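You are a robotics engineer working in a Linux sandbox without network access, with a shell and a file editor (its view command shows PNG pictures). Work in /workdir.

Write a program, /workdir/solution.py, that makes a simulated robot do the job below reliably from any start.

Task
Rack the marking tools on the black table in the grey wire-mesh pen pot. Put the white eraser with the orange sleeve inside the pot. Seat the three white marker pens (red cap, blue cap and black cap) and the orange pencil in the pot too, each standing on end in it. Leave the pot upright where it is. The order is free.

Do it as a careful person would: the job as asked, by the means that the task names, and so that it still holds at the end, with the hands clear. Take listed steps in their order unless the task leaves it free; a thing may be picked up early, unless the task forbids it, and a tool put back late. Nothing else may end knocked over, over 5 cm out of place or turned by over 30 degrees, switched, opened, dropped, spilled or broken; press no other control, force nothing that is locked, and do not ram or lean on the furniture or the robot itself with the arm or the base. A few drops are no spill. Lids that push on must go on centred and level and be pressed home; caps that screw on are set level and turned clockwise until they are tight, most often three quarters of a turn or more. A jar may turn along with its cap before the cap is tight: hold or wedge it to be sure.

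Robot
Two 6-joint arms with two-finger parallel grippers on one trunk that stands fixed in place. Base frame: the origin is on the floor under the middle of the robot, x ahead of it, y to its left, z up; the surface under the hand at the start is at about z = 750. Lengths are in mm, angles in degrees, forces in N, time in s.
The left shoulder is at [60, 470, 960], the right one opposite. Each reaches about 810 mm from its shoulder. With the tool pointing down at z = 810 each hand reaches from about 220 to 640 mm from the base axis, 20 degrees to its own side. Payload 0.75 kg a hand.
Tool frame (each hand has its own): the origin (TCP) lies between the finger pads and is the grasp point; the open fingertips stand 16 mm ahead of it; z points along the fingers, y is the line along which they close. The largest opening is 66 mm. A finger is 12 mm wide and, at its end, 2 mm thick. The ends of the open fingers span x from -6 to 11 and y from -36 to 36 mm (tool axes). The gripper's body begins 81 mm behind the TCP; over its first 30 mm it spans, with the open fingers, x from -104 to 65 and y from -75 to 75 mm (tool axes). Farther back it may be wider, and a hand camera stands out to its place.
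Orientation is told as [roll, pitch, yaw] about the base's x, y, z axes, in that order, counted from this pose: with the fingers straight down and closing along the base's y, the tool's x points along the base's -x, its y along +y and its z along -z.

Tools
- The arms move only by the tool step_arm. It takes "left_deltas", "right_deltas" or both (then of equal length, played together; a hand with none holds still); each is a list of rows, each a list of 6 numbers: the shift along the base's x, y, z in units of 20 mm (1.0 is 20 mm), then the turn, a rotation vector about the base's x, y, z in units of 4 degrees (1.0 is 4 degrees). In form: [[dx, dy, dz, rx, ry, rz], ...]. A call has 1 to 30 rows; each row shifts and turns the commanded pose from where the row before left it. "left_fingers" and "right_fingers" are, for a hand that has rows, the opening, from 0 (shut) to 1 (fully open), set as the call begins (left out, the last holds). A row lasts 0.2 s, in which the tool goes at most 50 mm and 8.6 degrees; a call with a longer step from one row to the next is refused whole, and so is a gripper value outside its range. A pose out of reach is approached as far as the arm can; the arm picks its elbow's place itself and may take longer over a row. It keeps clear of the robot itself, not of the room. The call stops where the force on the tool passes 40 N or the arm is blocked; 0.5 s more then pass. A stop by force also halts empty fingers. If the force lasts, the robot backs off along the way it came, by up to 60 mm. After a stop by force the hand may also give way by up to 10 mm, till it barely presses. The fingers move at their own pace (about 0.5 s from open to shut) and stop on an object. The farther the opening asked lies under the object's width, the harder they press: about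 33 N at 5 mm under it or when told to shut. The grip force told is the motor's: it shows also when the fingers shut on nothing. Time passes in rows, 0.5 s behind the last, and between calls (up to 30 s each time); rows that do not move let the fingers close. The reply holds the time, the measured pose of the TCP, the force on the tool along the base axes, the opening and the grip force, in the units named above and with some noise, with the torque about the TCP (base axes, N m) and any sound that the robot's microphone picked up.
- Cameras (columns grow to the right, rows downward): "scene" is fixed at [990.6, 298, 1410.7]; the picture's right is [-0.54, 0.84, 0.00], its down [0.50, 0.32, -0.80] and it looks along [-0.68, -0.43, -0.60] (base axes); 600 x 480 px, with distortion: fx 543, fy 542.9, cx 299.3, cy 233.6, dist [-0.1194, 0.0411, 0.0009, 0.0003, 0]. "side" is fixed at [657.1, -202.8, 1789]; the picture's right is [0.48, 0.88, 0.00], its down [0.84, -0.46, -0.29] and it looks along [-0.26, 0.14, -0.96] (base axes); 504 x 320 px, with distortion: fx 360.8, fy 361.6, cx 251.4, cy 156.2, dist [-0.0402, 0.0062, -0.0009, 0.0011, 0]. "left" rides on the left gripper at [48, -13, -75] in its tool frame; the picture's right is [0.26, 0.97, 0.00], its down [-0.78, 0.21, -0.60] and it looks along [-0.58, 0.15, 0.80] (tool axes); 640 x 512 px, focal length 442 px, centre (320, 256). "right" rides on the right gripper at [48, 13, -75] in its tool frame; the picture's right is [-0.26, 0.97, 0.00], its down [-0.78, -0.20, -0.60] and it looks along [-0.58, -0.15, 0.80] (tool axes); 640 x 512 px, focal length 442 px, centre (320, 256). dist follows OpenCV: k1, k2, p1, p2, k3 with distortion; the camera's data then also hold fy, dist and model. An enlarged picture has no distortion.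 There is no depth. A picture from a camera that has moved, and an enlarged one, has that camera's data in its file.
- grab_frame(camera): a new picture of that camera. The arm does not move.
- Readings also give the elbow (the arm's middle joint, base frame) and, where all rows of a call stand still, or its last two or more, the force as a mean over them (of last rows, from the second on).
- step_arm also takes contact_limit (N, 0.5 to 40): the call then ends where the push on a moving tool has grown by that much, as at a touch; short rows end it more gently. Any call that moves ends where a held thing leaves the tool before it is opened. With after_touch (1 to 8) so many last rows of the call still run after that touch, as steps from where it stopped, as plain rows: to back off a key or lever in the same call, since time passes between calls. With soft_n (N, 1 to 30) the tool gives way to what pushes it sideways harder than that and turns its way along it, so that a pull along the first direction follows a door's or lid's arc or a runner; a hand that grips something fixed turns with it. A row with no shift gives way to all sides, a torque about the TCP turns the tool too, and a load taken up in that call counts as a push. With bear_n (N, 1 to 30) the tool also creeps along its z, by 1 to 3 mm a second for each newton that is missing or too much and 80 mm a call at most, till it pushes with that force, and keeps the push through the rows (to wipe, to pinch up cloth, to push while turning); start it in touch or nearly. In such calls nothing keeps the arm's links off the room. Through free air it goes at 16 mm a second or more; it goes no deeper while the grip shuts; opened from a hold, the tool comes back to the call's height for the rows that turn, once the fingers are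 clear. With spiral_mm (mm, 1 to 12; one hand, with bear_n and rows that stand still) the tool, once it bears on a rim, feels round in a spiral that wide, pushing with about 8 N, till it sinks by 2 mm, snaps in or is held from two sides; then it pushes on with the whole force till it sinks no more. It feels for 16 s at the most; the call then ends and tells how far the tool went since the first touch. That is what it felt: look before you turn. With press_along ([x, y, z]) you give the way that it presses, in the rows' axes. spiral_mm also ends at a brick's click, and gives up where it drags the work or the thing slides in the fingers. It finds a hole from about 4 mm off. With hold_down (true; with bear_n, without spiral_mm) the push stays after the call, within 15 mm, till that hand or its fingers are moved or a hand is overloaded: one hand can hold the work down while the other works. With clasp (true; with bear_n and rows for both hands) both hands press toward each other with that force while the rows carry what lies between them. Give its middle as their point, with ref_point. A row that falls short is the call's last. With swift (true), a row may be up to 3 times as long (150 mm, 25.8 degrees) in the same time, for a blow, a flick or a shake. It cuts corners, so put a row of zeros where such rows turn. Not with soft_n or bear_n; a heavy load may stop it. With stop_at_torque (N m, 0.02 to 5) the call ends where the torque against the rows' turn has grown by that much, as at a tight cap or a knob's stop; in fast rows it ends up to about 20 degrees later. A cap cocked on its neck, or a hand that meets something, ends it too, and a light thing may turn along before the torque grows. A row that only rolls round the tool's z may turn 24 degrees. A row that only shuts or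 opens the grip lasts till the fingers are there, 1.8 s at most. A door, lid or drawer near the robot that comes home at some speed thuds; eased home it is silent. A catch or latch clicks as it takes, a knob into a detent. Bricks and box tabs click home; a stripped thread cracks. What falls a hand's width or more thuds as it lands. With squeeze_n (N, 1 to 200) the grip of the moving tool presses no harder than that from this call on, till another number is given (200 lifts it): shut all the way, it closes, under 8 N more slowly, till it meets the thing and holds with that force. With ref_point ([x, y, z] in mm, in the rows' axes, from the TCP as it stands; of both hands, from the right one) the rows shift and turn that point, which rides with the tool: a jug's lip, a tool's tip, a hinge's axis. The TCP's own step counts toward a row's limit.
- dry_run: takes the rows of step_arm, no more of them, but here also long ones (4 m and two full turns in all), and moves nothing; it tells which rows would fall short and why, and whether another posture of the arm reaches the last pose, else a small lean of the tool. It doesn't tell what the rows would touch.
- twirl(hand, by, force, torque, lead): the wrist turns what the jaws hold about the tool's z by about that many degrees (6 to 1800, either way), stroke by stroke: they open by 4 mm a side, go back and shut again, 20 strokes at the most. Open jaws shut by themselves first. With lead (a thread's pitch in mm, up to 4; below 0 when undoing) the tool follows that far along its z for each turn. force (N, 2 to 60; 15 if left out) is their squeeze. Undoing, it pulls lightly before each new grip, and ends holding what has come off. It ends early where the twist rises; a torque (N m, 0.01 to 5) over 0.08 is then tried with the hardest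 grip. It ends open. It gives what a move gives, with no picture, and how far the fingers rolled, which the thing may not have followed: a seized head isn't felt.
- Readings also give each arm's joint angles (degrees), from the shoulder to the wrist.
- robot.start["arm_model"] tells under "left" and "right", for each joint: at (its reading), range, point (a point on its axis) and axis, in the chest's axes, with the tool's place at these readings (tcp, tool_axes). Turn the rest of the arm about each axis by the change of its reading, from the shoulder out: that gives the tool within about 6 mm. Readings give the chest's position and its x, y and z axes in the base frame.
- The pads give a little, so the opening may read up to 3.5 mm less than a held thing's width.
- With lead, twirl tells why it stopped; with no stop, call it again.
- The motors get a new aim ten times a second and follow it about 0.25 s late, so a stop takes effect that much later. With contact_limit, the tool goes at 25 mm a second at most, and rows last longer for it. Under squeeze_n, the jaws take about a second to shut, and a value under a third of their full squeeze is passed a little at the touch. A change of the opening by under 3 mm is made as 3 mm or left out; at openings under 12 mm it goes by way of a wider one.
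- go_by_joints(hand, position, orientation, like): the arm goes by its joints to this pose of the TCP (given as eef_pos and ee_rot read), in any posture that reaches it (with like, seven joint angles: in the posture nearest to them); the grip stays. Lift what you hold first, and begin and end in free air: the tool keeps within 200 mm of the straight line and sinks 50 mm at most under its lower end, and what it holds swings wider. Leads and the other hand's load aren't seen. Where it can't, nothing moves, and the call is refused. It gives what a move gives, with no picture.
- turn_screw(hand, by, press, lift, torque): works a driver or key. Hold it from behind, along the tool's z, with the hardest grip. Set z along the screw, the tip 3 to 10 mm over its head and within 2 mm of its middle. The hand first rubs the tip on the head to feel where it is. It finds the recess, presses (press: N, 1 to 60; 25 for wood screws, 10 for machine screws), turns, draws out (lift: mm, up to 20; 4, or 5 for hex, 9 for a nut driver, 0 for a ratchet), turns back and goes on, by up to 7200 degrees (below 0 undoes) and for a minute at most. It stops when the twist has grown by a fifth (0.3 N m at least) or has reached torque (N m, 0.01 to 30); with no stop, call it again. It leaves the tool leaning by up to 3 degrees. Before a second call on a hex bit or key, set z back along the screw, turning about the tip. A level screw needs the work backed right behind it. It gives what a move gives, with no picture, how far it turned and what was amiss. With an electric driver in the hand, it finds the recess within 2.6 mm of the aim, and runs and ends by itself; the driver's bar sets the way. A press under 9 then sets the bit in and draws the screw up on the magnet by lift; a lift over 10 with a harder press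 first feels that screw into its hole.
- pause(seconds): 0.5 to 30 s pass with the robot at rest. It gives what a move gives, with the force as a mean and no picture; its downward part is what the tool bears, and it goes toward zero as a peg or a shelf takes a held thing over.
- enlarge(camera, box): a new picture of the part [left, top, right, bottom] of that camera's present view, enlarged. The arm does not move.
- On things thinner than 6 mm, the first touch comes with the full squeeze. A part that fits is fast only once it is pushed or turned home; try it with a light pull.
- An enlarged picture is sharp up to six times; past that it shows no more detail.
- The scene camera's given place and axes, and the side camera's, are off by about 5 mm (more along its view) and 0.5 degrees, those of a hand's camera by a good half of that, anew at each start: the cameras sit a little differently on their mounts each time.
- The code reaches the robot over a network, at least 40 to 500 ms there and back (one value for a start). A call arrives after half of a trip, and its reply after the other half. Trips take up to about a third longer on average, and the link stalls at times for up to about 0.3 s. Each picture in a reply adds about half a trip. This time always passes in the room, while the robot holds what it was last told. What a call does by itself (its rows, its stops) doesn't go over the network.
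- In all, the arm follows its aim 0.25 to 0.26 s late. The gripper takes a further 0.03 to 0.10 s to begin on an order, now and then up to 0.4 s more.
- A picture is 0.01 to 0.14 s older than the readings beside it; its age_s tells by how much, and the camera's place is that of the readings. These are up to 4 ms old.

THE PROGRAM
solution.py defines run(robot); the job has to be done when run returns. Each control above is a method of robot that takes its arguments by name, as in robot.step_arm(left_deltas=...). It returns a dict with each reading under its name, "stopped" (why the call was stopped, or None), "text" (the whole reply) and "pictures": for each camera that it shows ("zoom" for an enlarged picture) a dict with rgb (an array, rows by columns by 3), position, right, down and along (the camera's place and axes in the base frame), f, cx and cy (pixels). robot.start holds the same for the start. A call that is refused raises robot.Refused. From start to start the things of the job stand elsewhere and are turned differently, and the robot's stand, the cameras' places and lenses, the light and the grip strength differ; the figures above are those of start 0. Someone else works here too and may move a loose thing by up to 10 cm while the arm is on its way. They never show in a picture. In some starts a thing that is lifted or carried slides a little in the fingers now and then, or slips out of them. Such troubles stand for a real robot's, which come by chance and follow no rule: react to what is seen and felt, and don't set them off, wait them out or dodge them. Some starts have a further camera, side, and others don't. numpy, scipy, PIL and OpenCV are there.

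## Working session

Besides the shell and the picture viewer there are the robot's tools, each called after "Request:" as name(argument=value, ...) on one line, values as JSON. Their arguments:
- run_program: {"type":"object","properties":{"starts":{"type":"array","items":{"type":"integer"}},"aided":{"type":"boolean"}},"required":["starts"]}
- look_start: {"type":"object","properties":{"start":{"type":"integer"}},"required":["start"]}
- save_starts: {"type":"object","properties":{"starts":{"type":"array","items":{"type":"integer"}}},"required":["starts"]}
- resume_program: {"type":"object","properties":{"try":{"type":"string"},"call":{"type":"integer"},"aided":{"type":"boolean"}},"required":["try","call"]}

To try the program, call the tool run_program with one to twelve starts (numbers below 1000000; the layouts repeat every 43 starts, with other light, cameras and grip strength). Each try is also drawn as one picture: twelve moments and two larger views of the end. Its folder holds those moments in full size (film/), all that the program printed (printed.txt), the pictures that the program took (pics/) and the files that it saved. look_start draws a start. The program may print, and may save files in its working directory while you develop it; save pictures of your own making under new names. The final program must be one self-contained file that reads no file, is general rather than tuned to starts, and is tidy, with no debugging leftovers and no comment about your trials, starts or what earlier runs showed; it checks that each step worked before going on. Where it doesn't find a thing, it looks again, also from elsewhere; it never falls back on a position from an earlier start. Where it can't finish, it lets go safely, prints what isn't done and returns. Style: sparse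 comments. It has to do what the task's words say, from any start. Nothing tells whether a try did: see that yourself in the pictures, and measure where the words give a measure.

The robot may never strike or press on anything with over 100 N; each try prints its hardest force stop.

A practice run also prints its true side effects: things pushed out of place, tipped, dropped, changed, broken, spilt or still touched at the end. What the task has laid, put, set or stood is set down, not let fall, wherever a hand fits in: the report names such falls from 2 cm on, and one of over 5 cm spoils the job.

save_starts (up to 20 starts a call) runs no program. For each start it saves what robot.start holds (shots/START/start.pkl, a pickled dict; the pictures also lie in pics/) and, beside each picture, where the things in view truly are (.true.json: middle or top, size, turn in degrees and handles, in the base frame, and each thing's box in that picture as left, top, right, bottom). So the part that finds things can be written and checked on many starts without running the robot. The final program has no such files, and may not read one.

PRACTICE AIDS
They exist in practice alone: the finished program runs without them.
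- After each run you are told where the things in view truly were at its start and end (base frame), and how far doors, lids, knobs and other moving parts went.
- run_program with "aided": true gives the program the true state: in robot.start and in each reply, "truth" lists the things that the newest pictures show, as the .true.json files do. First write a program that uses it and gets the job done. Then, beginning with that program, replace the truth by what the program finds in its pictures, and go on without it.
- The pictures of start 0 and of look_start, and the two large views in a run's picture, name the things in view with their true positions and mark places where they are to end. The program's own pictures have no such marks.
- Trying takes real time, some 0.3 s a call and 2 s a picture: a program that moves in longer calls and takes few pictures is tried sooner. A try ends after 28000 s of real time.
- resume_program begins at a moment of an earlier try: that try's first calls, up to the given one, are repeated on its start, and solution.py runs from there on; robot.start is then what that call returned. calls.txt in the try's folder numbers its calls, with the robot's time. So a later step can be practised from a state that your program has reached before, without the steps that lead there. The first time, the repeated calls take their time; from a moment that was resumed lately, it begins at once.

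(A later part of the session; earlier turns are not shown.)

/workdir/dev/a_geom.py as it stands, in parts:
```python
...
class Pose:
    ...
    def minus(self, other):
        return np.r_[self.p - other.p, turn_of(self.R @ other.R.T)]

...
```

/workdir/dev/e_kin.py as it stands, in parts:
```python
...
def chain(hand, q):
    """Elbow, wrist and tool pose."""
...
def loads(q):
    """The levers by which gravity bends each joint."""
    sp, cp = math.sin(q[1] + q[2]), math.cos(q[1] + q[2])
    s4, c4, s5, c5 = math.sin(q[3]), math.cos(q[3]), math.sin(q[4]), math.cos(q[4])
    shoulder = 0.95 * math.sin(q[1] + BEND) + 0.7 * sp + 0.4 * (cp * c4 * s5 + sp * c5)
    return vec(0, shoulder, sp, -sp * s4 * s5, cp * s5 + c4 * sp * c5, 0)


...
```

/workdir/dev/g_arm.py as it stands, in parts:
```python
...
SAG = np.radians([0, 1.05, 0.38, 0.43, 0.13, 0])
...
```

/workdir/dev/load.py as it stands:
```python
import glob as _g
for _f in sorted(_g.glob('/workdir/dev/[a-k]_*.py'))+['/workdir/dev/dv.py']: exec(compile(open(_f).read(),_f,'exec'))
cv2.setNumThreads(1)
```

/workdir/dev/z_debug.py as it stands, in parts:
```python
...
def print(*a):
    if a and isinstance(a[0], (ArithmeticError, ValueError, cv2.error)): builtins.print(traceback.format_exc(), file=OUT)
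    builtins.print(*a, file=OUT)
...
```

```bash
cd /workdir/dev && cat f_belief.py z_debug.py build.sh; ls ../runs | tail -20
```

```text
# ---------------------------------------------------------------- what is known

# Joint offsets, base shift, give of the joints under load, and the camera's seat on the hand.
ARM_DOUBT = np.r_[np.radians([0.7, 0.6, 0.6, 2.4, 2.4, 2.4]), 7, 7, 4, np.radians([0, 0.3, 0.3, 0.2, 0.2, 0]),
                  2.2, 2.2, 3.5, np.radians([0.25] * 3)]
ARM_FLEX = np.radians([0, 0, 0, 0.2, 0.15, 0])
ARM_SLACK = spread(0.8, 0.8, 1.0, 0.2, 0.2, 0.15)
CAMERA_DOUBT = spread(8, 8, 8, 0.7, 0.7, 0.7)


def on_table(name, reach, turn):
    return spread(reach, reach, 0.2, 0.1, 0.1, 0 if name == "pot" else turn)


class Belief:
    """One Gaussian over the errors of arms and cameras and over the poses of the things."""

    def __init__(self):
        sizes = {hand: len(ARM_DOUBT) for hand in HANDS}
        sizes.update(dict.fromkeys([hand + " slack" for hand in HANDS] + ["scene", "side"] + list(SHAPES), 6))
        ends = np.cumsum(list(sizes.values()))
        self.slot = {key: np.arange(end - size, end) for (key, size), end in zip(sizes.items(), ends)}
        self.x, self.P = np.zeros(ends[-1]), np.zeros((ends[-1],) * 2)
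        self.base, self.holder, self.q, self.mount = {}, {}, {}, {}
        self.forget_arms()
        for camera in ("scene", "side"):
            self.reset(camera, CAMERA_DOUBT)

    def forget_arms(self):
        for hand in HANDS:
            self.reset(hand, np.diag(ARM_DOUBT ** 2))
            self.reset(hand + " slack", ARM_SLACK)

    def reset(self, key, cov):
        k = self.slot[key]
        self.x[k], self.P[k], self.P[:, k] = 0, 0, 0
        self.P[np.ix_(k, k)] = cov

    def loosen(self, key, cov):
        self.P[np.ix_(self.slot[key], self.slot[key])] += cov

    def arm_at(self, hand, reading):
        q = solve(hand, reading)
        if q is None:
            return
        keep = math.exp(-norm(q - self.q.get(hand, q)) / rad(40))
        k = self.slot[hand + " slack"]
        self.x[k] *= keep
        self.P[k] *= keep
        self.P[:, k] *= keep
        self.loosen(hand + " slack", (1 - keep ** 2) * ARM_SLACK)
        self.q[hand] = q

    def put(self, name, pose, cov, hand=None):
        """Starts a thing afresh: in the room, or in the tool frame of a hand."""
        self.base[name], self.holder[name] = pose, hand
        self.reset(name, cov)

    def drop(self, name):
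        self.base.pop(name, None)
        self.holder.pop(name, None)

    def bend(self, hand, q, x):
        k = x[self.slot[hand]]
        return k[:6] + (ARM_FLEX + k[9:15]) * loads(q)

    def tool(self, hand, x=None, q=None):
        """Where the tool truly is at these joint readings."""
        x, q = self.x if x is None else x, self.q[hand] if q is None else q
        slack = x[self.slot[hand + " slack"]]
        return chain(hand, q + self.bend(hand, q, x))[2].moved(x[self.slot[hand][6:9]] + slack[:3], slack[3:])

    def joints(self, hand, tool):
        """The joint readings at which the tool is truly there."""
        slack = self.x[self.slot[hand + " slack"]]
        q = solve(hand, tool.moved(-self.x[self.slot[hand][6:9]] - slack[:3], -slack[3:]))
        return None if q is None else q - self.bend(hand, q, self.x)

    def camera(self, view, x=None):
        x = self.x if x is None else x
        error = x[self.slot[view.camera][-6:]]
        if view.camera not in HANDS:
            return view.told.moved(error[:3], error[3:])
        return self.tool(view.camera, x) @ self.mount[view.camera] @ Pose(error[:3], rot_of(error[3:]))

    def own_pose(self, name, x=None):
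        d = (self.x if x is None else x)[self.slot[name]]
        return self.base[name].moved(d[:3], d[3:])

    def pose(self, name, x=None):
        hand = self.holder[name]
        return self.tool(hand, x) @ self.own_pose(name, x) if hand else self.own_pose(name, x)

    def balls(self, skip=()):
        return {name: placed(SHAPES[name].balls, self.pose(name)) for name in self.base
                if name != "pot" and name not in skip}

    def apparent(self, view, names):
        """The slots that bear on these things in this view, and their poses in it as those change."""
        carriers = {view.camera} | {self.holder[name] for name in names if self.holder[name]}
        keys = sorted(carriers) + [hand + " slack" for hand in HANDS if hand in carriers] + list(names)
        k = np.concatenate([self.slot[key] for key in keys])
        k = k[np.diag(self.P)[k] > 0]

        def place(d):
            x = self.x.copy()
            x[k] += d
            back = view.pose @ self.camera(view, x).inv()
            return [back @ self.pose(name, x) for name in names]

        return k, place

    def doubt(self, view, name):
        """The covariance of a thing's pose as this view would show it."""
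        k, place = self.apparent(view, [name])
        here = place(np.zeros(len(k)))[0]
        J = np.array([place(1e-4 * e)[0].minus(here) for e in np.eye(len(k))]).T / 1e-4
        return J @ self.P[np.ix_(k, k)] @ J.T

    def learn(self, view, found, limit=40):
        """Takes in the things found in a view, unless that strains what is known beyond the limit."""
        k, place = self.apparent(view, list(found))
        before = self.P[np.ix_(k, k)]
        d, after, strain = fit([(view, name) for name in found], place, before, (3, 4, 2.5), list(found.values()))
        if strain > limit:
            return False
        scale = np.sqrt(np.diag(before))
        gain = np.linalg.solve(before / np.outer(scale, scale), self.P[k] / scale[:, None]).T / scale
        self.x += gain @ d
        self.P -= gain @ (before - after) @ gain.T
        self.P = (self.P + self.P.T) / 2
        view.pose = self.camera(view)
        return True


import sys, pickle, copy, time, traceback
np.set_printoptions(precision=1, suppress=True, linewidth=220, legacy='1.25')
import builtins, io
OUT = io.StringIO()
def print(*a):
    if a and isinstance(a[0], (ArithmeticError, ValueError, cv2.error)): builtins.print(traceback.format_exc(), file=OUT)
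    builtins.print(*a, file=OUT)
KIND = {'pot': 'pen pot', 'eraser': 'eraser', 'pencil': 'orange pencil'}
class Spy:
    def __init__(s, robot):
        s.robot, s.start, s.Refused = robot, robot.start, robot.Refused
        s.n, s.t, s.truth, s.pic, s.log, s.npic = 0, 0, robot.start.get('truth', []), None, [], 0
    def __getattr__(s, name):
        def call(**k):
            o = getattr(s.robot, name)(**k); s.n += 1; s.t = o.get('t', s.t); s.truth = o.get('truth', s.truth)
            if o.get('pictures'):
                (c, p), = list(o['pictures'].items())[:1]; s.npic += 1; s.pic = (s.n, c, {a: b for a, b in p.items() if a != 'rgb'})
            if o.get('stopped'): print(f'[{s.n}] STOP', o['stopped'])
            extra = [l for l in o['text'].split('\n') if any(w in l.lower() for w in ('sound', 'thud', 'click', 'heard', 'slid', 'left the'))]
            if extra: print(f'[{s.n}] TEXT', extra)
            if 'left_eef_pos' in o: s.last = o
            return o
        return call
def true_of(spy, name, pose):
    c = [t for t in spy.truth if t['name'] == KIND.get(name, 'marker pen')]
    mid = pose.p + (49 * UP if name == 'pot' else 0)
    return min(c, key=lambda t: norm(t['centre'] - mid)) if c else None
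def tell(spy, belief, name, P=None):
    P = P or belief.pose(name); t = true_of(spy, name, P)
    if t is None: return f'{name[:3]}@{P.p.round()}' + (f' lean {math.degrees(math.acos(min(1, abs(P.R[2, 0])))):.0f}' if abs(P.R[2, 0]) > .1 else '')
    e = P.p + (49 * UP if name == 'pot' else 0) - t['centre']
    s = f'{name[:3]}{e}'
    if name != 'pot' and (t.get('tilt') or abs(P.R[2, 0]) > .1):
        a = P.R[:, 0] * np.sign(P.R[2, 0]); s += f' az{math.degrees(heading(a)):.0f} el{math.degrees(math.asin(min(1, a[2]))):.0f} (T yaw{t.get("yaw"):.0f} tilt{t.get("tilt")} z{t.get("foot_top_z")[0]:.0f})'
    return s
def plain(o):
    if isinstance(o, Pose): return ('pose', o.p.copy(), o.R.copy())
    if isinstance(o, dict): return {k: plain(v) for k, v in o.items()}
    return copy.deepcopy(o)
def run(robot):
    spy = Spy(robot); G = globals()
    if 'prepare' in G: prepare(spy)
    job = Job(spy); B = job.belief
    def hook(obj, name, after=None, before=None):
        f = obj[name] if isinstance(obj, dict) else getattr(obj, name)
        def g(*a, **k):
            if before: before(*a, **k)
            r = f(*a, **k)
            if after: after(r, *a, **k)
            return r
        if isinstance(obj, dict): obj[name] = g
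        else: setattr(obj, name, g)
    def snap(r, camera, *a, **k):
        if r is not None:
            r.call = spy.pic[0]
            spy.log.append(dict(pic=spy.pic, npic=spy.npic, camera=camera, belief=plain({k: getattr(B, k) for k in ('x', 'P', 'base', 'holder', 'q', 'mount')}),
                                opening=dict(job.arms.opening), truth=spy.truth, racked=list(job.racked), facing=dict(job.eyes.facing)))
    hook(job.eyes, 'view', snap)
    def seen(r, view, *a, **k):
        if a and a[0] and (a[0] == ["eraser"] or "eraser" not in a[0]) and sys._getframe(2).f_code.co_name == "observe": return
        print(f'[{view.call}] t={spy.t:.0f} {view.camera}:', '; '.join(tell(spy, B, n) + f' m{Trace(view, n, B.pose(n)).match():.2f}' for n in sorted(r)))
    hook(job.eyes, 'observe', seen)
    hook(job.eyes, 'discover', lambda r, views, names, *a: print(f'[{views[0].call}] discover', '; '.join(tell(spy, B, n) if n in B.base else n + ' NOT FOUND' for n in names)))
    def pursued(r, views, name, guesses, *a, **k):
        print(f'[{views[0].call}] pursue n={len(guesses)} score {r[0]:.2f}', tell(spy, B, name, r[1]), 'moved', (r[1].p - guesses[0].p), f'{math.degrees(norm(turn_between(r[1].R[:, 0], guesses[0].R[:, 0]))):.0f}deg',
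              ' '.join(f'{v.camera[:2]}:{Trace(v, name, r[1]).match():.2f}/{Trace(v, name, r[1]).in_sight():.1f}' for v in views))
    hook(G, 'pursue', pursued)
    hook(job.arms, 'go', lambda r, hand, goal, *a, **k: print(f'[{spy.n}] go {goal.p.round()} miss {r:.1f} off {B.tool(hand).p - goal.p} w {job.arms.opening[hand]} F {spy.last.get(hand + "_ft_force")}'))
    hook(job.arms, 'touch_down', lambda r, hand, goal: print(f'[{spy.n}] touch {B.tool(hand).p[2] - goal.p[2]:.1f} Fz {job.arms.borne[hand]}'))
    hook(job.arms, 'grip', lambda r, hand, w: print(f'[{spy.n}] grip {w:.0f} -> {r} tool {B.tool(hand).p} lowest {placed(finger_points(r), B.tool(hand))[:, 2].min():.1f}'))
    hook(job, 'travel', lambda r, hand, goal, *a, **k: print(f'[{spy.n}] travel {hand} {np.degrees(goal).round()} err {np.degrees(np.abs(B.q[hand] - goal)).max():.1f}'))
    hook(job, 'advance', before=lambda name, *a: print('=====', name))
    hook(job, 'recover', before=lambda: print('!!!!! RECOVER', spy.n))
    def grasped(r, self, *a):
        hand, g = r
        if not g: return print('plan none')
        T = g.tool(B.pose(g.name))
        print(f'plan {hand} cost {g.cost:.1f} {g.goal} slant {math.degrees(slant_of(g.name, g.grip)):.0f} tool {T.p.round()} az {math.degrees(heading(-T.R[:, 0])):.0f} cpu {time.process_time() - t0:.0f}')
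    hook(Planner, 'grasp', grasped)
    def lowering(hand, name, P, top):
        f, t = ends(name, P.pose); o = B.pose('pot').p + 4 * UP if P.goal == 'pot' else 0
        print(f'lower {P.goal} cost {P.cost:.1f} foot {f - o} top {t - o} az {math.degrees(heading(P.tool(B.own_pose(name)).R[:, 2])):.0f}')
    hook(job, 'lower', before=lowering)
    def reviewed(r, hand, *a):
        tp = true_of(spy, 'pot', B.pose('pot'))
        for t in spy.truth if tp else ():
            d = np.array(t['centre'], float) - tp['centre']
            if norm(d[:2]) < 60: print('   TRUE', t['name'], d if t is not tp else t['centre'], 'yaw', t['yaw'], 'tilt', t['tilt'], t['foot_top_z'])
    hook(job, 'rack', reviewed); hook(job.eyes, 'strays', lambda r, v: print('strays', r))
    moves = []
    hook(job.arms, 'send', lambda r, hand, tools, *a, **k: moves.append((spy.n, hand, [solve(hand, t) for t in tools], B.q[hand].copy(), r, job.held(hand), spy.last.get(hand + '_ft_force'))))
    hook(job.arms, 'jump', lambda r, hand, q: (moves.append((spy.n, hand, [q], B.q[hand].copy(), 'jump', None, None)), print(f'[{spy.n}] jump', hand)))
    hook(job.eyes, 'lay', lambda r, name, pose, *a: print('lay', name, pose.p))
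    if 'extra' in G: extra(job, spy, hook)
    t0 = time.process_time()
    try: job.run()
    except Exception: print(traceback.format_exc())
    print('cpu', round(time.process_time() - t0), 'calls', spy.n, 'pictures', len(spy.log), 'attempts', job.attempts)
    for h in HANDS: k = B.x[B.slot[h]]; print(h, np.degrees(k[:6]), k[6:9], k[15:18], 'sd', np.sqrt(np.diag(B.P))[B.slot[h]][15:18])
    for c in job.eyes.fixed: k = B.x[B.slot[c]]; print(c, k[:3], np.degrees(k[3:]))
    open('dbg.txt', 'w').write(OUT.getvalue())
    builtins.print(' | '.join(l[:70] for l in OUT.getvalue().split('\n') if l.startswith(('the ', 'there ', 'something', 'Not ', 'The ', 'Traceback', 'cpu')) or 'TEXT' in l)[-700:])
    pickle.dump(spy.log, open('log.pkl', 'wb')); pickle.dump(moves, open('moves.pkl', 'wb'))
#!/bin/bash
cd /workdir/dev; cat [a-k]_*.py > ../solution.py
if [ "$1" != final ]; then cat z_debug.py "$@" >> ../solution.py; fi
python3 -m py_compile ../solution.py && wc -l ../solution.py
021_start489240
021_start571174
021_start602820
021_start814651
021_start882168
021_start945662
021_start990181
022_start945662
023_start14751
023_start168357
023_start191920
023_start228257
023_start259550
023_start262442
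023_start294058
023_start428977
023_start767701
023_start814651
023_start910596
023_start990181
```

```bash
cd /workdir/runs/023_start228257 && ls; sed -n 1,20p calls.txt | cut -c1-200; echo ...; awk 'NR>=88 && NR<=104' calls.txt | cut -c1-260; grep -n "^\[9[0-9]\]\|^\[10[0-5]\]" dbg.txt | cut -c1-220
```

```text
calls.txt
dbg.txt
film
film.png
log.pkl
moves.pkl
pics
printed.txt
solution.py
1 2.8 s go_by_joints
2 5.5 s go_by_joints
3 5.6 s grab_frame
4 25.7 s step_arm
5 25.8 s grab_frame
6 31.6 s step_arm
7 31.6 s grab_frame
8 39.3 s step_arm
9 40.6 s step_arm
10 40.7 s grab_frame
11 47.7 s step_arm
12 52.0 s step_arm
13 52.0 s grab_frame
14 59.9 s step_arm
15 66.5 s step_arm
16 68.7 s step_arm
17 68.8 s grab_frame
18 75.7 s step_arm
19 79.9 s step_arm
20 80.0 s grab_frame
...
88 187.3 s step_arm
89 189.1 s step_arm
90 190.3 s step_arm
91 191.7 s step_arm
92 193.1 s step_arm
93 194.7 s step_arm
94 196.8 s step_arm
95 198.6 s step_arm
96 200.8 s step_arm
97 202.4 s step_arm
98 208.7 s step_arm
99 208.8 s grab_frame
100 217.7 s step_arm
101 217.8 s grab_frame
102 221.3 s step_arm
103 222.3 s step_arm
104 223.5 s step_arm
87:[93] go [546. 220. 806.] miss 4.2 off [ 0.9 -2.5  4.2] w 20.7 F [21.5, -7.9, 10.6]
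88:[94] go [546. 220. 793.] miss 11.0 off [ 0.3 -5.9 15.2] w 21.1 F [-1.2, -1.0, 22.0]
89:[95] grip 27 -> 27.0 tool [546.1 213.5 808. ] lowest 792.2
91:[96] go [546. 213. 833.] miss 4.9 off [ 0.2  3.  -6.9] w 27.0 F [5.1, -2.8, -7.4]
92:[97] go [546. 220. 854.] miss 5.6 off [-1.   1.  -9.3] w 27.0 F [2.0, 0.5, -7.3]
95:[98] travel left [-29.  21.  90.  -1.  59.   1.] err 3.4
96:[99] pursue n=225 score 0.14 era[-12.8   8.1  25.2] az-118 el90 (T yaw60 tilt0 z750) moved [-14.3   2.2   0.2] 0deg le:0.14/1.0
98:[99] t=209 left: era[-1.2  1.2 -0. ] m0.72; red[-3.4 -1.9 -0.1] m0.91
100:[100] travel left [-18.  47.  50. -10.  85. 101.] err 4.8
101:[101] t=218 left: bla[-1.6 -0.7  0. ] m0.46; blu[-3.  -2.6 -0.1] m0.72; era[-1.6  1.5  0. ] m0.30; pen[-1.4 -1.9  0.7] m0.52; pot[-2.1  0.  -0.1] m0.57
102:[102] travel left [-15.  55.  53. -35.  83. 111.] err 3.5
103:[105] go [549. 221. 828.] miss 5.3 off [ 1.4  3.9 -4.6] w 37.7 F [27.6, -7.1, -5.4]
```

```bash
cd /workdir/dev && cat t31.py; python3 t31.py 023_start228257 88 104; cat e_kin.py
```

```text
exec(open('load.py').read())
run=sys.argv[1]; c0,c1=int(sys.argv[2]),int(sys.argv[3])
M=pickle.load(open(f'/workdir/runs/{run}/moves.pkl','rb'))
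c=max(c for c,_ in calls_of(run) if c<=c0); E,v=replay(run,c); B=E.belief
pot=B.pose('pot').p
for n,hand,cmd,q,stop,held,F in M:
    if c0<=n<=c1:
        T=B.tool(hand,q=q); s=''
        if held and B.holder.get(held): s=f'foot {T(foot_of(held,B.own_pose(held))[0])-pot}'
        print(n,hand,len(cmd),'tool',T.p,s,'q',np.degrees(q),'cmd-q',np.array2string(np.degrees(cmd[-1]-q+SAG*loads(q)),precision=2),F,stop and stop[:30])
print([ (t['name'],t['centre'],t['yaw'],t['tilt']) for t in v.truth if 'pen' in t['name']], pot)
88 left 2 tool [546.1 220.4 838.6] foot [86.6 82.8 44.2] q [-17.6  51.1  55.7 -27.7  80.4 -71.7] cmd-q [ 0.2  -1.63  1.01 -0.25 -0.54  0.39] [27.3, -9.3, -5.2] None
89 left 6 tool [545.7 221.1 810.6] foot [86.3 83.2 16.2] q [-17.5  53.3  57.1 -28.3  77.2 -69.9] cmd-q [ 0.07  1.43  0.79 -0.1  -0.9   0.39] [-5.7, 1.8, 9.1] None
90 left 3 tool [547.6 219.7 810.7] foot [88.5 81.7 16.3] q [-17.5  53.5  56.6 -28.4  77.1 -69.9] cmd-q [-0.19  1.33  0.51  0.3  -0.87  0.44] [-20.0, 7.2, 8.1] None
91 left 4 tool [547.4 218.3 810. ] foot [88.4 80.  15.7] q [-17.5  53.4  57.1 -28.9  76.5 -69.6] cmd-q [-0.2   1.54  0.83  0.82 -0.32  0.2 ] [-14.1, 4.4, 9.5] None
92 left 4 tool [547.4 217.9 810. ] foot [88.3 79.9 15.6] q [-17.7  53.5  56.7 -28.4  76.7 -69.9] cmd-q [-0.02  1.57  0.38  0.51 -0.1   0.14] [1.4, -0.4, 7.9] None
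93 left 5 tool [546.6 217.7 809.7] foot [87.4 79.3 15.4] q [-17.6  53.5  57.  -28.9  76.7 -69.7] cmd-q [ 0.17  1.67  0.92  1.06 -0.04  0.23] [21.5, -7.9, 10.6] None
94 left 7 tool [546.  214.2 807.1] foot [86.9 75.6 13. ] q [-17.9  53.7  57.2 -29.4  76.  -69.4] cmd-q [ 0.41  2.87  0.85  1.55 -0.98  0.63] [-1.2, -1.0, 22.0] None
95 left 4 tool [546.  213.7 807.2] foot [87.  74.9 13.1] q [-17.8  53.6  57.3 -29.6  75.9 -69.2] cmd-q [ 0.39  2.9   0.73  1.81 -0.85  0.42] [12.7, -3.2, -0.3] None
96 left 8 tool [546.2 216.7 825.5]  q [-17.2  50.4  60.2 -30.9  74.9 -67.5] cmd-q [-0.43  0.11 -3.43  2.32  3.33 -3.09] [5.1, -2.8, -7.4] None
97 left 5 tool [544.7 221.1 844.4]  q [-17.2  49.1  58.6 -29.1  78.5 -69.6] cmd-q [-0.63  0.13 -3.67  2.32  3.56 -3.07] [2.0, 0.5, -7.3] None
98 left 20 tool [477.3 242.2 907.2]  q [-27.8  22.2  89.3  -2.7  60.1   4.3] cmd-q [-1.21  0.22  1.58  3.   -1.83 -3.4 ] [-5.8, 4.0, 0.6] None
100 left 18 tool [572.  262.3 883.1]  q [-19.4  50.2  44.7  -7.8  89.4 100.8] cmd-q [ 0.77 -1.48  4.82 -1.68 -4.43  0.36] [-6.2, 1.6, 0.5] None
102 left 8 tool [547.1 223.7 816.9]  q [-15.8  57.3  49.7 -31.7  85.5 110. ] cmd-q [ 0.7  -0.79  4.4  -2.25 -3.59  1.25] [-8.9, 1.9, 4.3] None
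103 left 2 tool [548.9 224.4 818.8]  q [-15.7  57.2  49.5 -31.7  85.5 110. ] cmd-q [ 0.73 -3.49  5.03 -2.43 -3.89  1.41] [28.2, -8.6, -4.6] None
104 left 3 tool [549.6 225.3 820.3]  q [-15.5  56.7  50.2 -32.   85.  110.5] cmd-q [ 0.66 -3.23  4.53 -2.29 -3.56  1.19] [28.5, -8.3, -5.2] None
[('pen pot', [456.0, 128.0, 799.0], -123.0, 0), ('marker pen', [597.0, 320.0, 759.0], 161.0, 0), ('marker pen', [389.0, 291.0, 759.0], 161.0, 0), ('marker pen', [303.0, -92.0, 759.0], -7.0, 0), ('orange pencil', [307.0, 65.0, 753.0], -53.0, 0)] [453.7 127.8 749.9]


# ---------------------------------------------------------------- arm geometry

UPPER, FORE, HAND, BEND = 305.9, 300.0, 199.7, rad(11.25)
SIDE = {"left": 1, "right": -1}
SHOULDER = {hand: vec(60, 470 * side, 960) for hand, side in SIDE.items()}
LEAST = np.radians([-170, -98, 39, -168, 16, -168])
MOST = np.radians([170, 68.5, 165, 168, 121, 168])
EASY = np.radians([10, 10, 20, 25, 20, 25])


def chain(hand, q):
    """Elbow, wrist and tool pose."""
    waist = rot_z(q[0])
    elbow = SHOULDER[hand] + UPPER * (waist @ rot_y(q[1] + BEND)[:, 2])
    fore = waist @ rot_y(q[1] + q[2])
    wrist = elbow + FORE * fore[:, 2]
    R = fore @ rot_z(q[3]) @ rot_y(q[4]) @ rot_z(q[5])
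    return elbow, wrist, Pose(wrist + HAND * R[:, 2], R)


def solve(hand, tool):
    x, y, z = tool.p - HAND * tool.R[:, 2] - SHOULDER[hand]
    d = math.sqrt(x * x + y * y + z * z)
    if not 60 < d < UPPER + FORE:
        return None
    waist, line = math.atan2(y, x), math.atan2(math.hypot(x, y), z)
    above = math.acos((UPPER ** 2 + d * d - FORE ** 2) / (2 * UPPER * d))
    below = math.acos((FORE ** 2 + d * d - UPPER ** 2) / (2 * FORE * d))
    M = (rot_z(waist) @ rot_y(line + below)).T @ tool.R
    return vec(waist, line - above - BEND, above + below + BEND, math.atan2(M[1, 2], M[0, 2]),
               math.atan2(math.hypot(M[0, 2], M[1, 2]), M[2, 2]), math.atan2(M[2, 1], -M[2, 0]))


def awkwardness(q):
    """Grows near the joints' limits, a stretched elbow and a straight wrist."""
    room = -1 if q is None else np.minimum(q - LEAST, MOST - q)
    return math.inf if np.min(room) < 0 else float((np.maximum(1 - room / EASY, 0) ** 2).sum())


def loads(q):
    """The levers by which gravity bends each joint."""
    sp, cp = math.sin(q[1] + q[2]), math.cos(q[1] + q[2])
    s4, c4, s5, c5 = math.sin(q[3]), math.cos(q[3]), math.sin(q[4]), math.cos(q[4])
    shoulder = 0.95 * math.sin(q[1] + BEND) + 0.7 * sp + 0.4 * (cp * c4 * s5 + sp * c5)
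    return vec(0, shoulder, sp, -sp * s4 * s5, cp * s5 + c4 * sp * c5, 0)


def pointing(azimuth, tilt):
    return rot_z(azimuth) @ rot_y(-tilt) @ DOWN


def finger_points(opening):
    z = vec(16, 11, 6, 1, -4, -9, -14, -20, -26, -33, -42, -50, -58)
    x0, x1, y0, y1 = (np.interp(-z, -FINGER[:, 0], FINGER[:, k]) for k in range(1, 5))
    return np.vstack([np.c_[x, side * (opening / 2 + y), z, 0 * z]
                      for side in (-1, 1) for x in (x0, (x0 + x1) / 2, x1) for y in (y0, y1)])


def finger_balls(opening):
    return np.array([(2, side * (opening / 2 + y), z, r) for side in (-1, 1)
                     for y, z, r in ((2, 10, 7), (6, -4, 12), (13, -24, 19), (17, -48, 27))])


def body_balls(hand):
    rail = [(0, y, -88, 23) for y in np.linspace(-60, 60, 7)]
    return np.array(rail + [(50, -13 * SIDE[hand], -79, 15), (-52, 0, -112, 30), (-80, 0, -112, 32),
                            (0, 0, -125, 40), (0, 0, -160, 42), (0, 0, -200, 50)])


def link_balls(hand, q):
    elbow, wrist, _ = chain(hand, q)
    t = np.linspace(0, 0.86, 7)[:, None]
    return np.c_[elbow + t * (wrist - elbow), np.full(len(t), 40)]
```

```bash
cd /workdir && cat > solution.py <<'EOF'
def run(robot):
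    print(robot.start["text"])
    print({k: v for k, v in robot.start.items() if k not in ("text", "pictures", "truth", "arm_model")})
EOF
cd dev; python3 - <<'EOF'
exec(open('load.py').read())
M=pickle.load(open('/workdir/runs/023_start228257/moves.pkl','rb'))
for n,hand,cmd,q,stop,held,F in M:
    if 84<=n<=112 and hand=='left':
        a=chain(hand,cmd[-1])[2]; b=chain(hand,q-SAG*loads(q))[2]; d=a.minus(b)
        print(n, d[:3], np.degrees(d[3:]), F)
EOF
```

```text
84 [ -2.7   1.7 -12.7] [ 0.7  1.1 -0.3] [4.3, -1.1, 4.9]
85 [-0.1  2.1 -9.1] [0.5 0.3 0.1] [-18.5, 5.8, 2.7]
86 [ 1.3 -0.4 12.2] [-0.2 -1.6  0.2] [-1.4, 0.7, -6.5]
87 [-0.5  1.1 10.2] [-0.3 -1.1  0.1] [26.7, -8.4, -4.9]
88 [ 1.   1.  10.8] [-0.6 -1.2  0.2] [27.3, -9.3, -5.2]
89 [ -3.6   1.9 -17.5] [0.4 1.2 0.2] [-5.7, 1.8, 9.1]
90 [ -3.2   0.4 -15.9] [ 0.6  0.7 -0.3] [-20.0, 7.2, 8.1]
91 [ -7.    2.9 -20. ] [ 1.4  1.7 -0.5] [-14.1, 4.4, 9.5]
92 [ -5.    3.  -17.5] [ 1.   1.6 -0.3] [1.4, -0.4, 7.9]
93 [ -7.    7.2 -21.7] [ 1.7  2.  -0.4] [21.5, -7.9, 10.6]
94 [ -5.6  11.1 -34. ] [ 2.3  2.  -0.3] [-1.2, -1.0, 22.0]
95 [ -5.6  11.6 -34.1] [ 2.5  2.  -0.2] [12.7, -3.2, -0.3]
96 [ 2.5  0.7 13.1] [2.  0.5 0. ] [5.1, -2.8, -7.4]
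97 [ 1.5 -0.4 14.3] [ 2.2  0.4 -0.1] [2.0, 0.5, -7.3]
98 [-2.6  0.2 -9.6] [ 2.  -1.   1.1] [-5.8, 4.0, 0.6]
100 [ -0.4   2.1 -10. ] [-1.9 -0.5  1.2] [-6.2, 1.6, 0.5]
102 [ -2.5   1.6 -10.9] [-1.7  0.4  2.2] [-8.9, 1.9, 4.3]
103 [ 1.6  0.3 11.8] [-2.5 -1.9  2.3] [28.2, -8.6, -4.6]
104 [ 1.8  0.  11.6] [-2.3 -1.8  2.2] [28.5, -8.3, -5.2]
105 [ 0.9  0.5 10.3] [-2.3 -1.8  2.3] [27.6, -7.1, -5.4]
107 [ -3.6   1.9 -13. ] [-1.7  0.3  2.3] [4.9, -1.2, 4.8]
108 [ 3.5 -0.  10.9] [-2.3 -1.8  2.4] [27.3, -7.6, -6.7]
109 [ 3.1 -0.1 10.6] [-2.3 -1.7  2.5] [27.6, -7.4, -6.8]
110 [ 2.5  0.2 10.7] [-2.4 -1.7  2.5] [27.2, -7.2, -6.6]
111 [ 2.8  0.6 11.4] [-2.3 -1.7  2.3] [14.4, -4.6, -8.0]
```

Request:
resume_program(try="023_start228257", call=95)

```text
start 228257: the program ran to its end; ended at 199 s after 0 calls; force stops 0; side effects: none; picture: runs/024_start228257/film.png
truly, at the start (base frame, mm): eraser middle [583.0, 157.0, 756.0], turned 41.0 degrees; pen pot middle [456.0, 128.0, 799.0], turned -123.0 degrees; marker pen middle [597.0, 320.0, 759.0], turned 161.0 degrees; marker pen middle [389.0, 291.0, 759.0], turned 161.0 degrees; marker pen middle [303.0, -92.0, 759.0], turned -7.0 degrees; orange pencil middle [307.0, 65.0, 753.0], turned -53.0 degrees; white tailor's chalk middle [300.0, -29.0, 753.0], turned -90.0 degrees
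truly, at the end (base frame, mm): eraser middle [539.0, 198.0, 756.0], turned 60.0 degrees; pen pot middle [456.0, 128.0, 799.0], turned -123.0 degrees; marker pen middle [597.0, 320.0, 759.0], turned 161.0 degrees; marker pen middle [389.0, 291.0, 759.0], turned 161.0 degrees; marker pen middle [303.0, -92.0, 759.0], turned -7.0 degrees; orange pencil middle [307.0, 65.0, 753.0], turned -53.0 degrees; white tailor's chalk middle [300.0, -29.0, 753.0], turned -90.0 degrees
t: 198.6
left_eef_pos: [546.8, 212.6, 808.0]
left_ee_rot: [-1.6, 29.0, 60.1]
left_ft_force: [13.2, -4.3, -0.2]
left_mean force: [13.18, -4.2, 0.75]
left_ft_torque: [0.17, 0.37, -0.2]
left_gripper_width: 27.0
left_finger_force: 0.2
left_joint angles: [17.9, 53.7, 0.0, 57.3, 29.7, 75.9, 69.2]
left_elbow: [323.9, 384.9, 1090.0]
left hand out of reach, approached as far as the arm can: row 1 (row 1: the arm can't take that pose from this posture; short by 0.0 mm and 3.0 degrees)
right_eef_pos: [276.8, -500.5, 987.0]
right_ee_rot: [0.0, 0.7, -7.9]
right_ft_force: [1.0, -0.2, -0.2]
right_mean force: [0.18, -0.06, -0.03]
right_ft_torque: [0.03, -0.03, -0.03]
right_gripper_width: 65.9
right_finger_force: 0.0
right_joint angles: [-8.0, -24.4, 0.0, 128.1, 0.0, 77.1, -0.1]
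right_elbow: [-8.9, -459.9, 1258.0]
left joints allow a turn about the tool's z of: [240.0, -100.0]
chest position: [-0.1, 0.1, 960.1]
chest axes: [[1.0, 0.0, 0.0], [0.0, 1.0, 0.0], [0.0, 0.0, 1.0]]
{'stopped': None, 't': 198.6, 'left_eef_pos': [546.8, 212.6, 808.0], 'left_ee_rot': [-1.6, 29.0, 60.1], 'left_ft_force': [13.2, -4.3, -0.2], 'left_mean force': [13.18, -4.2, 0.75], 'left_ft_torque': [0.17, 0.37, -0.2], 'left_gripper_width': 27.0, 'left_finger_force': 0.2, 'left_joint angles': [17.9, 53.7, 0.0, 57.3, 29.7, 75.9, 69.2], 'left_elbow': [323.9, 384.9, 1090.0], 'left hand out of reach, approached as far as the arm can': "row 1 (row 1: the arm can't take that pose from this posture; short by 0.0 mm and 3.0 degrees)", 'right_eef_pos': [276.8, -500.5, 987.0], 'right_ee_rot': [0.0, 0.7, -7.9], 'right_ft_force': [1.0, -0.2, -0.2], 'right_mean force': [0.18, -0.06, -0.03], 'right_ft_torque': [0.03, -0.03, -0.03], 'right_gripper_width': 65.9, 'right_finger_force': 0.0, 'right_joint angles': [-8.0, -24.4, 0.0, 128.1, 0.0, 77.1, -0.1], 'right_elbow': [-8.9, -459.9, 1258.0], "left joints allow a turn about the tool's z of": [240.0, -100.0], 'chest position': [-0.1, 0.1, 960.1], 'chest axes': [[1.0, 0.0, 0.0], [0.0, 1.0, 0.0], [0.0, 0.0, 1.0]]}
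```

```bash
cd /workdir/runs; cat 0{19,20,21,23}_*/dbg.txt | grep "travel" | sed 's/.*err //' | sort -n | awk '{a[$1]++} END {for (k in a) print k, a[k]}' | sort -n | tr '\n' ';'; echo; sed -n 50,86p 023_start228257/dbg.txt | cut -c1-200; cd ../dev; cat t53.py t54.py t48.py
```

```text
0.1 76;0.2 340;0.3 461;0.4 422;0.5 310;0.6 196;0.7 108;0.8 71;0.9 47;1.0 23;1.1 19;1.2 8;1.3 10;1.4 4;1.5 3;1.6 5;1.7 1;1.9 1;2.0 1;2.3 1;2.4 1;2.5 1;2.6 1;2.7 1;2.8 2;2.9 1;3.0 6;3.1 1;3.2 3;3.3 3;3.4 4;3.5 1;3.6 1;3.9 1;4.0 1;4.1 3;4.2 1;4.3 5;4.4 1;4.5 1;4.6 1;4.7 3;4.8 1;4.9 1;5.1 1;5.2 1;5.3 2;5.4 1;5.5 1;5.9 1;6.0 1;6.5 1;7.2 1;7.4 1;8.4 1;8.7 1;11.4 1;
[50] go [570. 175. 831.] miss 0.9 off [ 0.6 -0.7 -0.2] w 27.8 F [-0.1, 0.6, -9.2]
===== eraser
plan left cost 0.0 stand slant 48 tool [569. 207. 767.] az -89 cpu 23
[51] travel left [-20.  42.  59. -10.  75.  71.] err 0.3
[52] t=129 left: era[-2.8 -0.7  0. ] m0.69
[53] travel left [-14.  47.  72. -50.  58. 100.] err 0.4
[54] go [569. 207. 827.] miss 1.4 off [ 0.1 -1.2 -1.4] w 37.7 F [3.5, -0.7, 4.1]
[55] t=133 left: era[-2.7 -0.6  0. ] m0.86
[56] go [569. 207. 785.] miss 0.8 off [0.3 0.3 1.2] w 37.7 F [-16.0, 4.6, 5.4]
[57] t=135 left: era[-2.6 -0.8 -0. ] m0.81
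[59] go [569. 207. 777.] miss 0.3 off [ 0.1 -0.2 -0.2] w 37.7 F [10.5, -4.6, -4.1]
[65] touch 1.1 Fz 9.6
[66] grip 0 -> 20.7 tool [570.4 207.2 768.4] lowest 751.2
[67] go [570. 207. 788.] miss 3.7 off [-2.5 -0.3 -4.4] w 20.7 F [10.2, -2.9, -8.3]
[68] go [569. 207. 827.] miss 1.8 off [ 0.4  0.5 -2.7] w 20.7 F [0.5, -0.8, -9.2]
[69] pursue n=316 score 0.35 era[-1.8 -1.1 -0.8] az91 el1 (T yaw-89 tilt1 z805) moved [-0.1 -0.2 -2.7] 0deg le:0.35/0.6 sc:0.00/0.0
[69] t=150 left: era[-1.7 -1.2 -0.9] az91 el1 (T yaw-89 tilt1 z805) m0.37
[70] t=150 scene: blu[-3.  -3.1  0. ] m0.46; red[-3.  -2.2 -0.1] m0.52
[72] travel left [-16.  38.  84. -60.  47. -83.] err 0.7
[73] pursue n=316 score 0.54 era[-2.1 -1.7 18.8] az106 el70 (T yaw41 tilt90 z809) moved [ 0.1 -0.9 19.9] 20deg le:0.54/0.7 sc:0.00/0.0
[73] t=164 left: era[-2.3 -1.8 18.9] az106 el70 (T yaw41 tilt90 z809) m0.54; pot[-2.2 -0.3 -0.1] m0.58
[74] t=164 scene: blu[-3. -3.  0.] m0.35
[75] travel left [ -24.   38.   78.  -24.   43. -130.] err 0.4
[76] pursue n=406 score 0.63 era[-3.3 -0.3 -4.5] az-61 el69 (T yaw118 tilt70 z791) moved [ -4.    7.  -21.6] 22deg le:0.63/0.6 sc:0.00/0.0
[76] t=169 left: era[-3.1 -0.3 -2.3] az-61 el70 (T yaw118 tilt70 z791) m0.46
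[77] t=169 scene: blu[-3.1 -3.   0. ] m0.32; pot[-2.2 -0.2 -0.1] m0.30
[78] travel left [-12.  56.  48. -45.  93. -68.] err 0.3
[79] pursue n=271 score 0.56 era[-3.7 -1.4 17.5] az60 el69 (T yaw-71 tilt90 z811) moved [-0.6 -1.  19.7] 20deg le:0.56/0.7 sc:0.00/0.0
[79] t=176 left: era[-3.8 -1.4 17.4] az60 el69 (T yaw-71 tilt90 z811) m0.56
[80] t=176 scene: blu[-3.1 -2.8  0. ] m0.65; pot[-2.3 -0.2 -0.1] m0.96; red[-3.1 -2.  -0.1] m0.65
[81] travel left [-18.  50.  55. -28.  82. -73.] err 0.6
[82] pursue n=406 score 0.44 era[-7.1 -5.9 15.5] az26 el89 (T yaw60 tilt70 z792) moved [-0.   0.1  0.1] 0deg le:0.51/0.7 sc:-0.00/0.1
[82] t=181 left: blu[-3.2 -2.8  0. ] m0.81; era[-7.1 -6.6 16.7] az21 el89 (T yaw60 tilt70 z792) m0.51; red[-3.3 -2.  -0.1] m0.89
[83] t=181 scene: blu[-3.1 -2.6 -0. ] m0.71; red[-3.3 -1.8 -0.1] m0.77
lower stand cost 1.1 foot [540. 210. 750.] top [540. 210. 812.] az -120
[84] go [546. 220. 846.] miss 1.6 off [-1.1 -0.9 -0.7] w 20.7 F [4.3, -1.1, 4.9]
[88] go [546. 220. 839.] miss 0.6 off [0.4 0.3 0.3] w 20.7 F [27.3, -9.3, -5.2]
import re,glob,numpy as np
rows=[]
for f in sorted(glob.glob('/workdir/runs/0[12]*_start*/dbg.txt')):
    run=f.split('/')[-2]
    if int(run[:3])<15: continue
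    L=open(f).read().split('\n')
    for i,l in enumerate(L):
        m=re.match(r'\[(\d+)\] pursue n=(\d+) score ([-\d.]+) (\w+)\[([^\]]*)\].* moved \[([^\]]*)\] (\d+)deg (.*)',l)
        if not m or not 150<int(m[2])<420: continue
        if not re.match(r'\[%s\] t='%m[1],L[i+1]): continue
        e=np.array(m[5].split(),float); mv=np.array(m[6].split(),float); d=int(m[7])
        rows.append((run,int(m[1]),m[4],float(m[3]),np.linalg.norm(e),np.linalg.norm(e-mv),np.linalg.norm(mv),d,m[8]))
print(len(rows))
big=[r for r in rows if (r[6]>7 or r[7]>6) and r[3]>.28]
print(len(big),'right',sum(r[4]<r[5] for r in big))
for r in big:
    if r[4]>r[5] and '990181' not in r[0]: print('WRONG %s %d %s s%.2f after %.0f before %.0f mv %.0f %ddeg %s'%r)
import pickle; pickle.dump(rows,open('/tmp/grips.pkl','wb'))
for r in rows:
    if r not in big and r[4]>11: print('MISSED %s %d %s s%.2f after %.0f before %.0f mv %.0f %ddeg %s'%r)
exec(open('load.py').read())
rows=pickle.load(open('/tmp/grips.pkl','rb'))
big=[r for r in rows if (r[6]>7 or r[7]>6) and r[3]>.15]
P0=pursue
FULL={'era':'eraser','pen':'pencil','red':'red marker','blu':'blue marker','bla':'black marker'}
def pursue(views,n,g,cov,allowed=lambda p:True):
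    first=refine(views,n,g[0],cov); s,p=P0(views,n,g,cov,allowed)
    f=lambda P:'%.2f '%agreement(views,n,P)+' '.join('%5.2f/%.1f'%(Trace(v,n,P).match(),Trace(v,n,P).in_sight()) for v in views)
    T=min((t for t in views[0].truth if t['name']=={'eraser':'eraser','pencil':'orange pencil'}.get(n,'marker pen')),key=lambda t:norm(g[0].p-t['centre']),default=None)
    err=lambda P: norm(P.p-T['centre']) if T else -1
    print('%s e%2.0f->%2.0f mv%2.0f %2.0fd | %s | %s'%(label,err(first),err(p),norm(p.p-first.p),math.degrees(norm(turn_between(p.R[:,0],first.R[:,0]))),f(first),f(p)),flush=True); return s,p
seen={}
for r in big[int(sys.argv[1])::2]:
    run,c=r[:2]; seen[run]=seen.get(run,0)+1
    if seen[run]>3: continue
    cs=dict(calls_of(run)); E,v=replay(run,c); vs=[v]
    for k in (1,2):
        if cs.get(c+k) in ('scene','side'): vs.append(replay(run,c+k)[1])
        else: break
    label='%s %-10s %3d %s'%('R' if r[4]<r[5] else 'W',run[:4]+run[9:],c,r[2])
    E.observe=lambda v:set()
    E.check_grip(vs,FULL[r[2]])
exec(open('load.py').read())
run=sys.argv[1]; name=sys.argv[2]
P0=pursue
def pursue(views,n,g,cov,allowed=lambda p:True):
    s,p=P0(views,n,g,cov,allowed); print('   score %.2f'%s,'away %.1f'%norm(p.inv()(views[0].pose.p)[1:]),'turn %.0f'%math.degrees(norm(turn_between(p.R[:,0],g[0].R[:,0]))),'shift',p.p-g[0].p,len(g)); return s,p
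for c in map(int,sys.argv[3:]):
    E,v=replay(run,c); _,w=replay(run,c+1)
    print(c); print('  ',E.check_grip([v,w],name))
```

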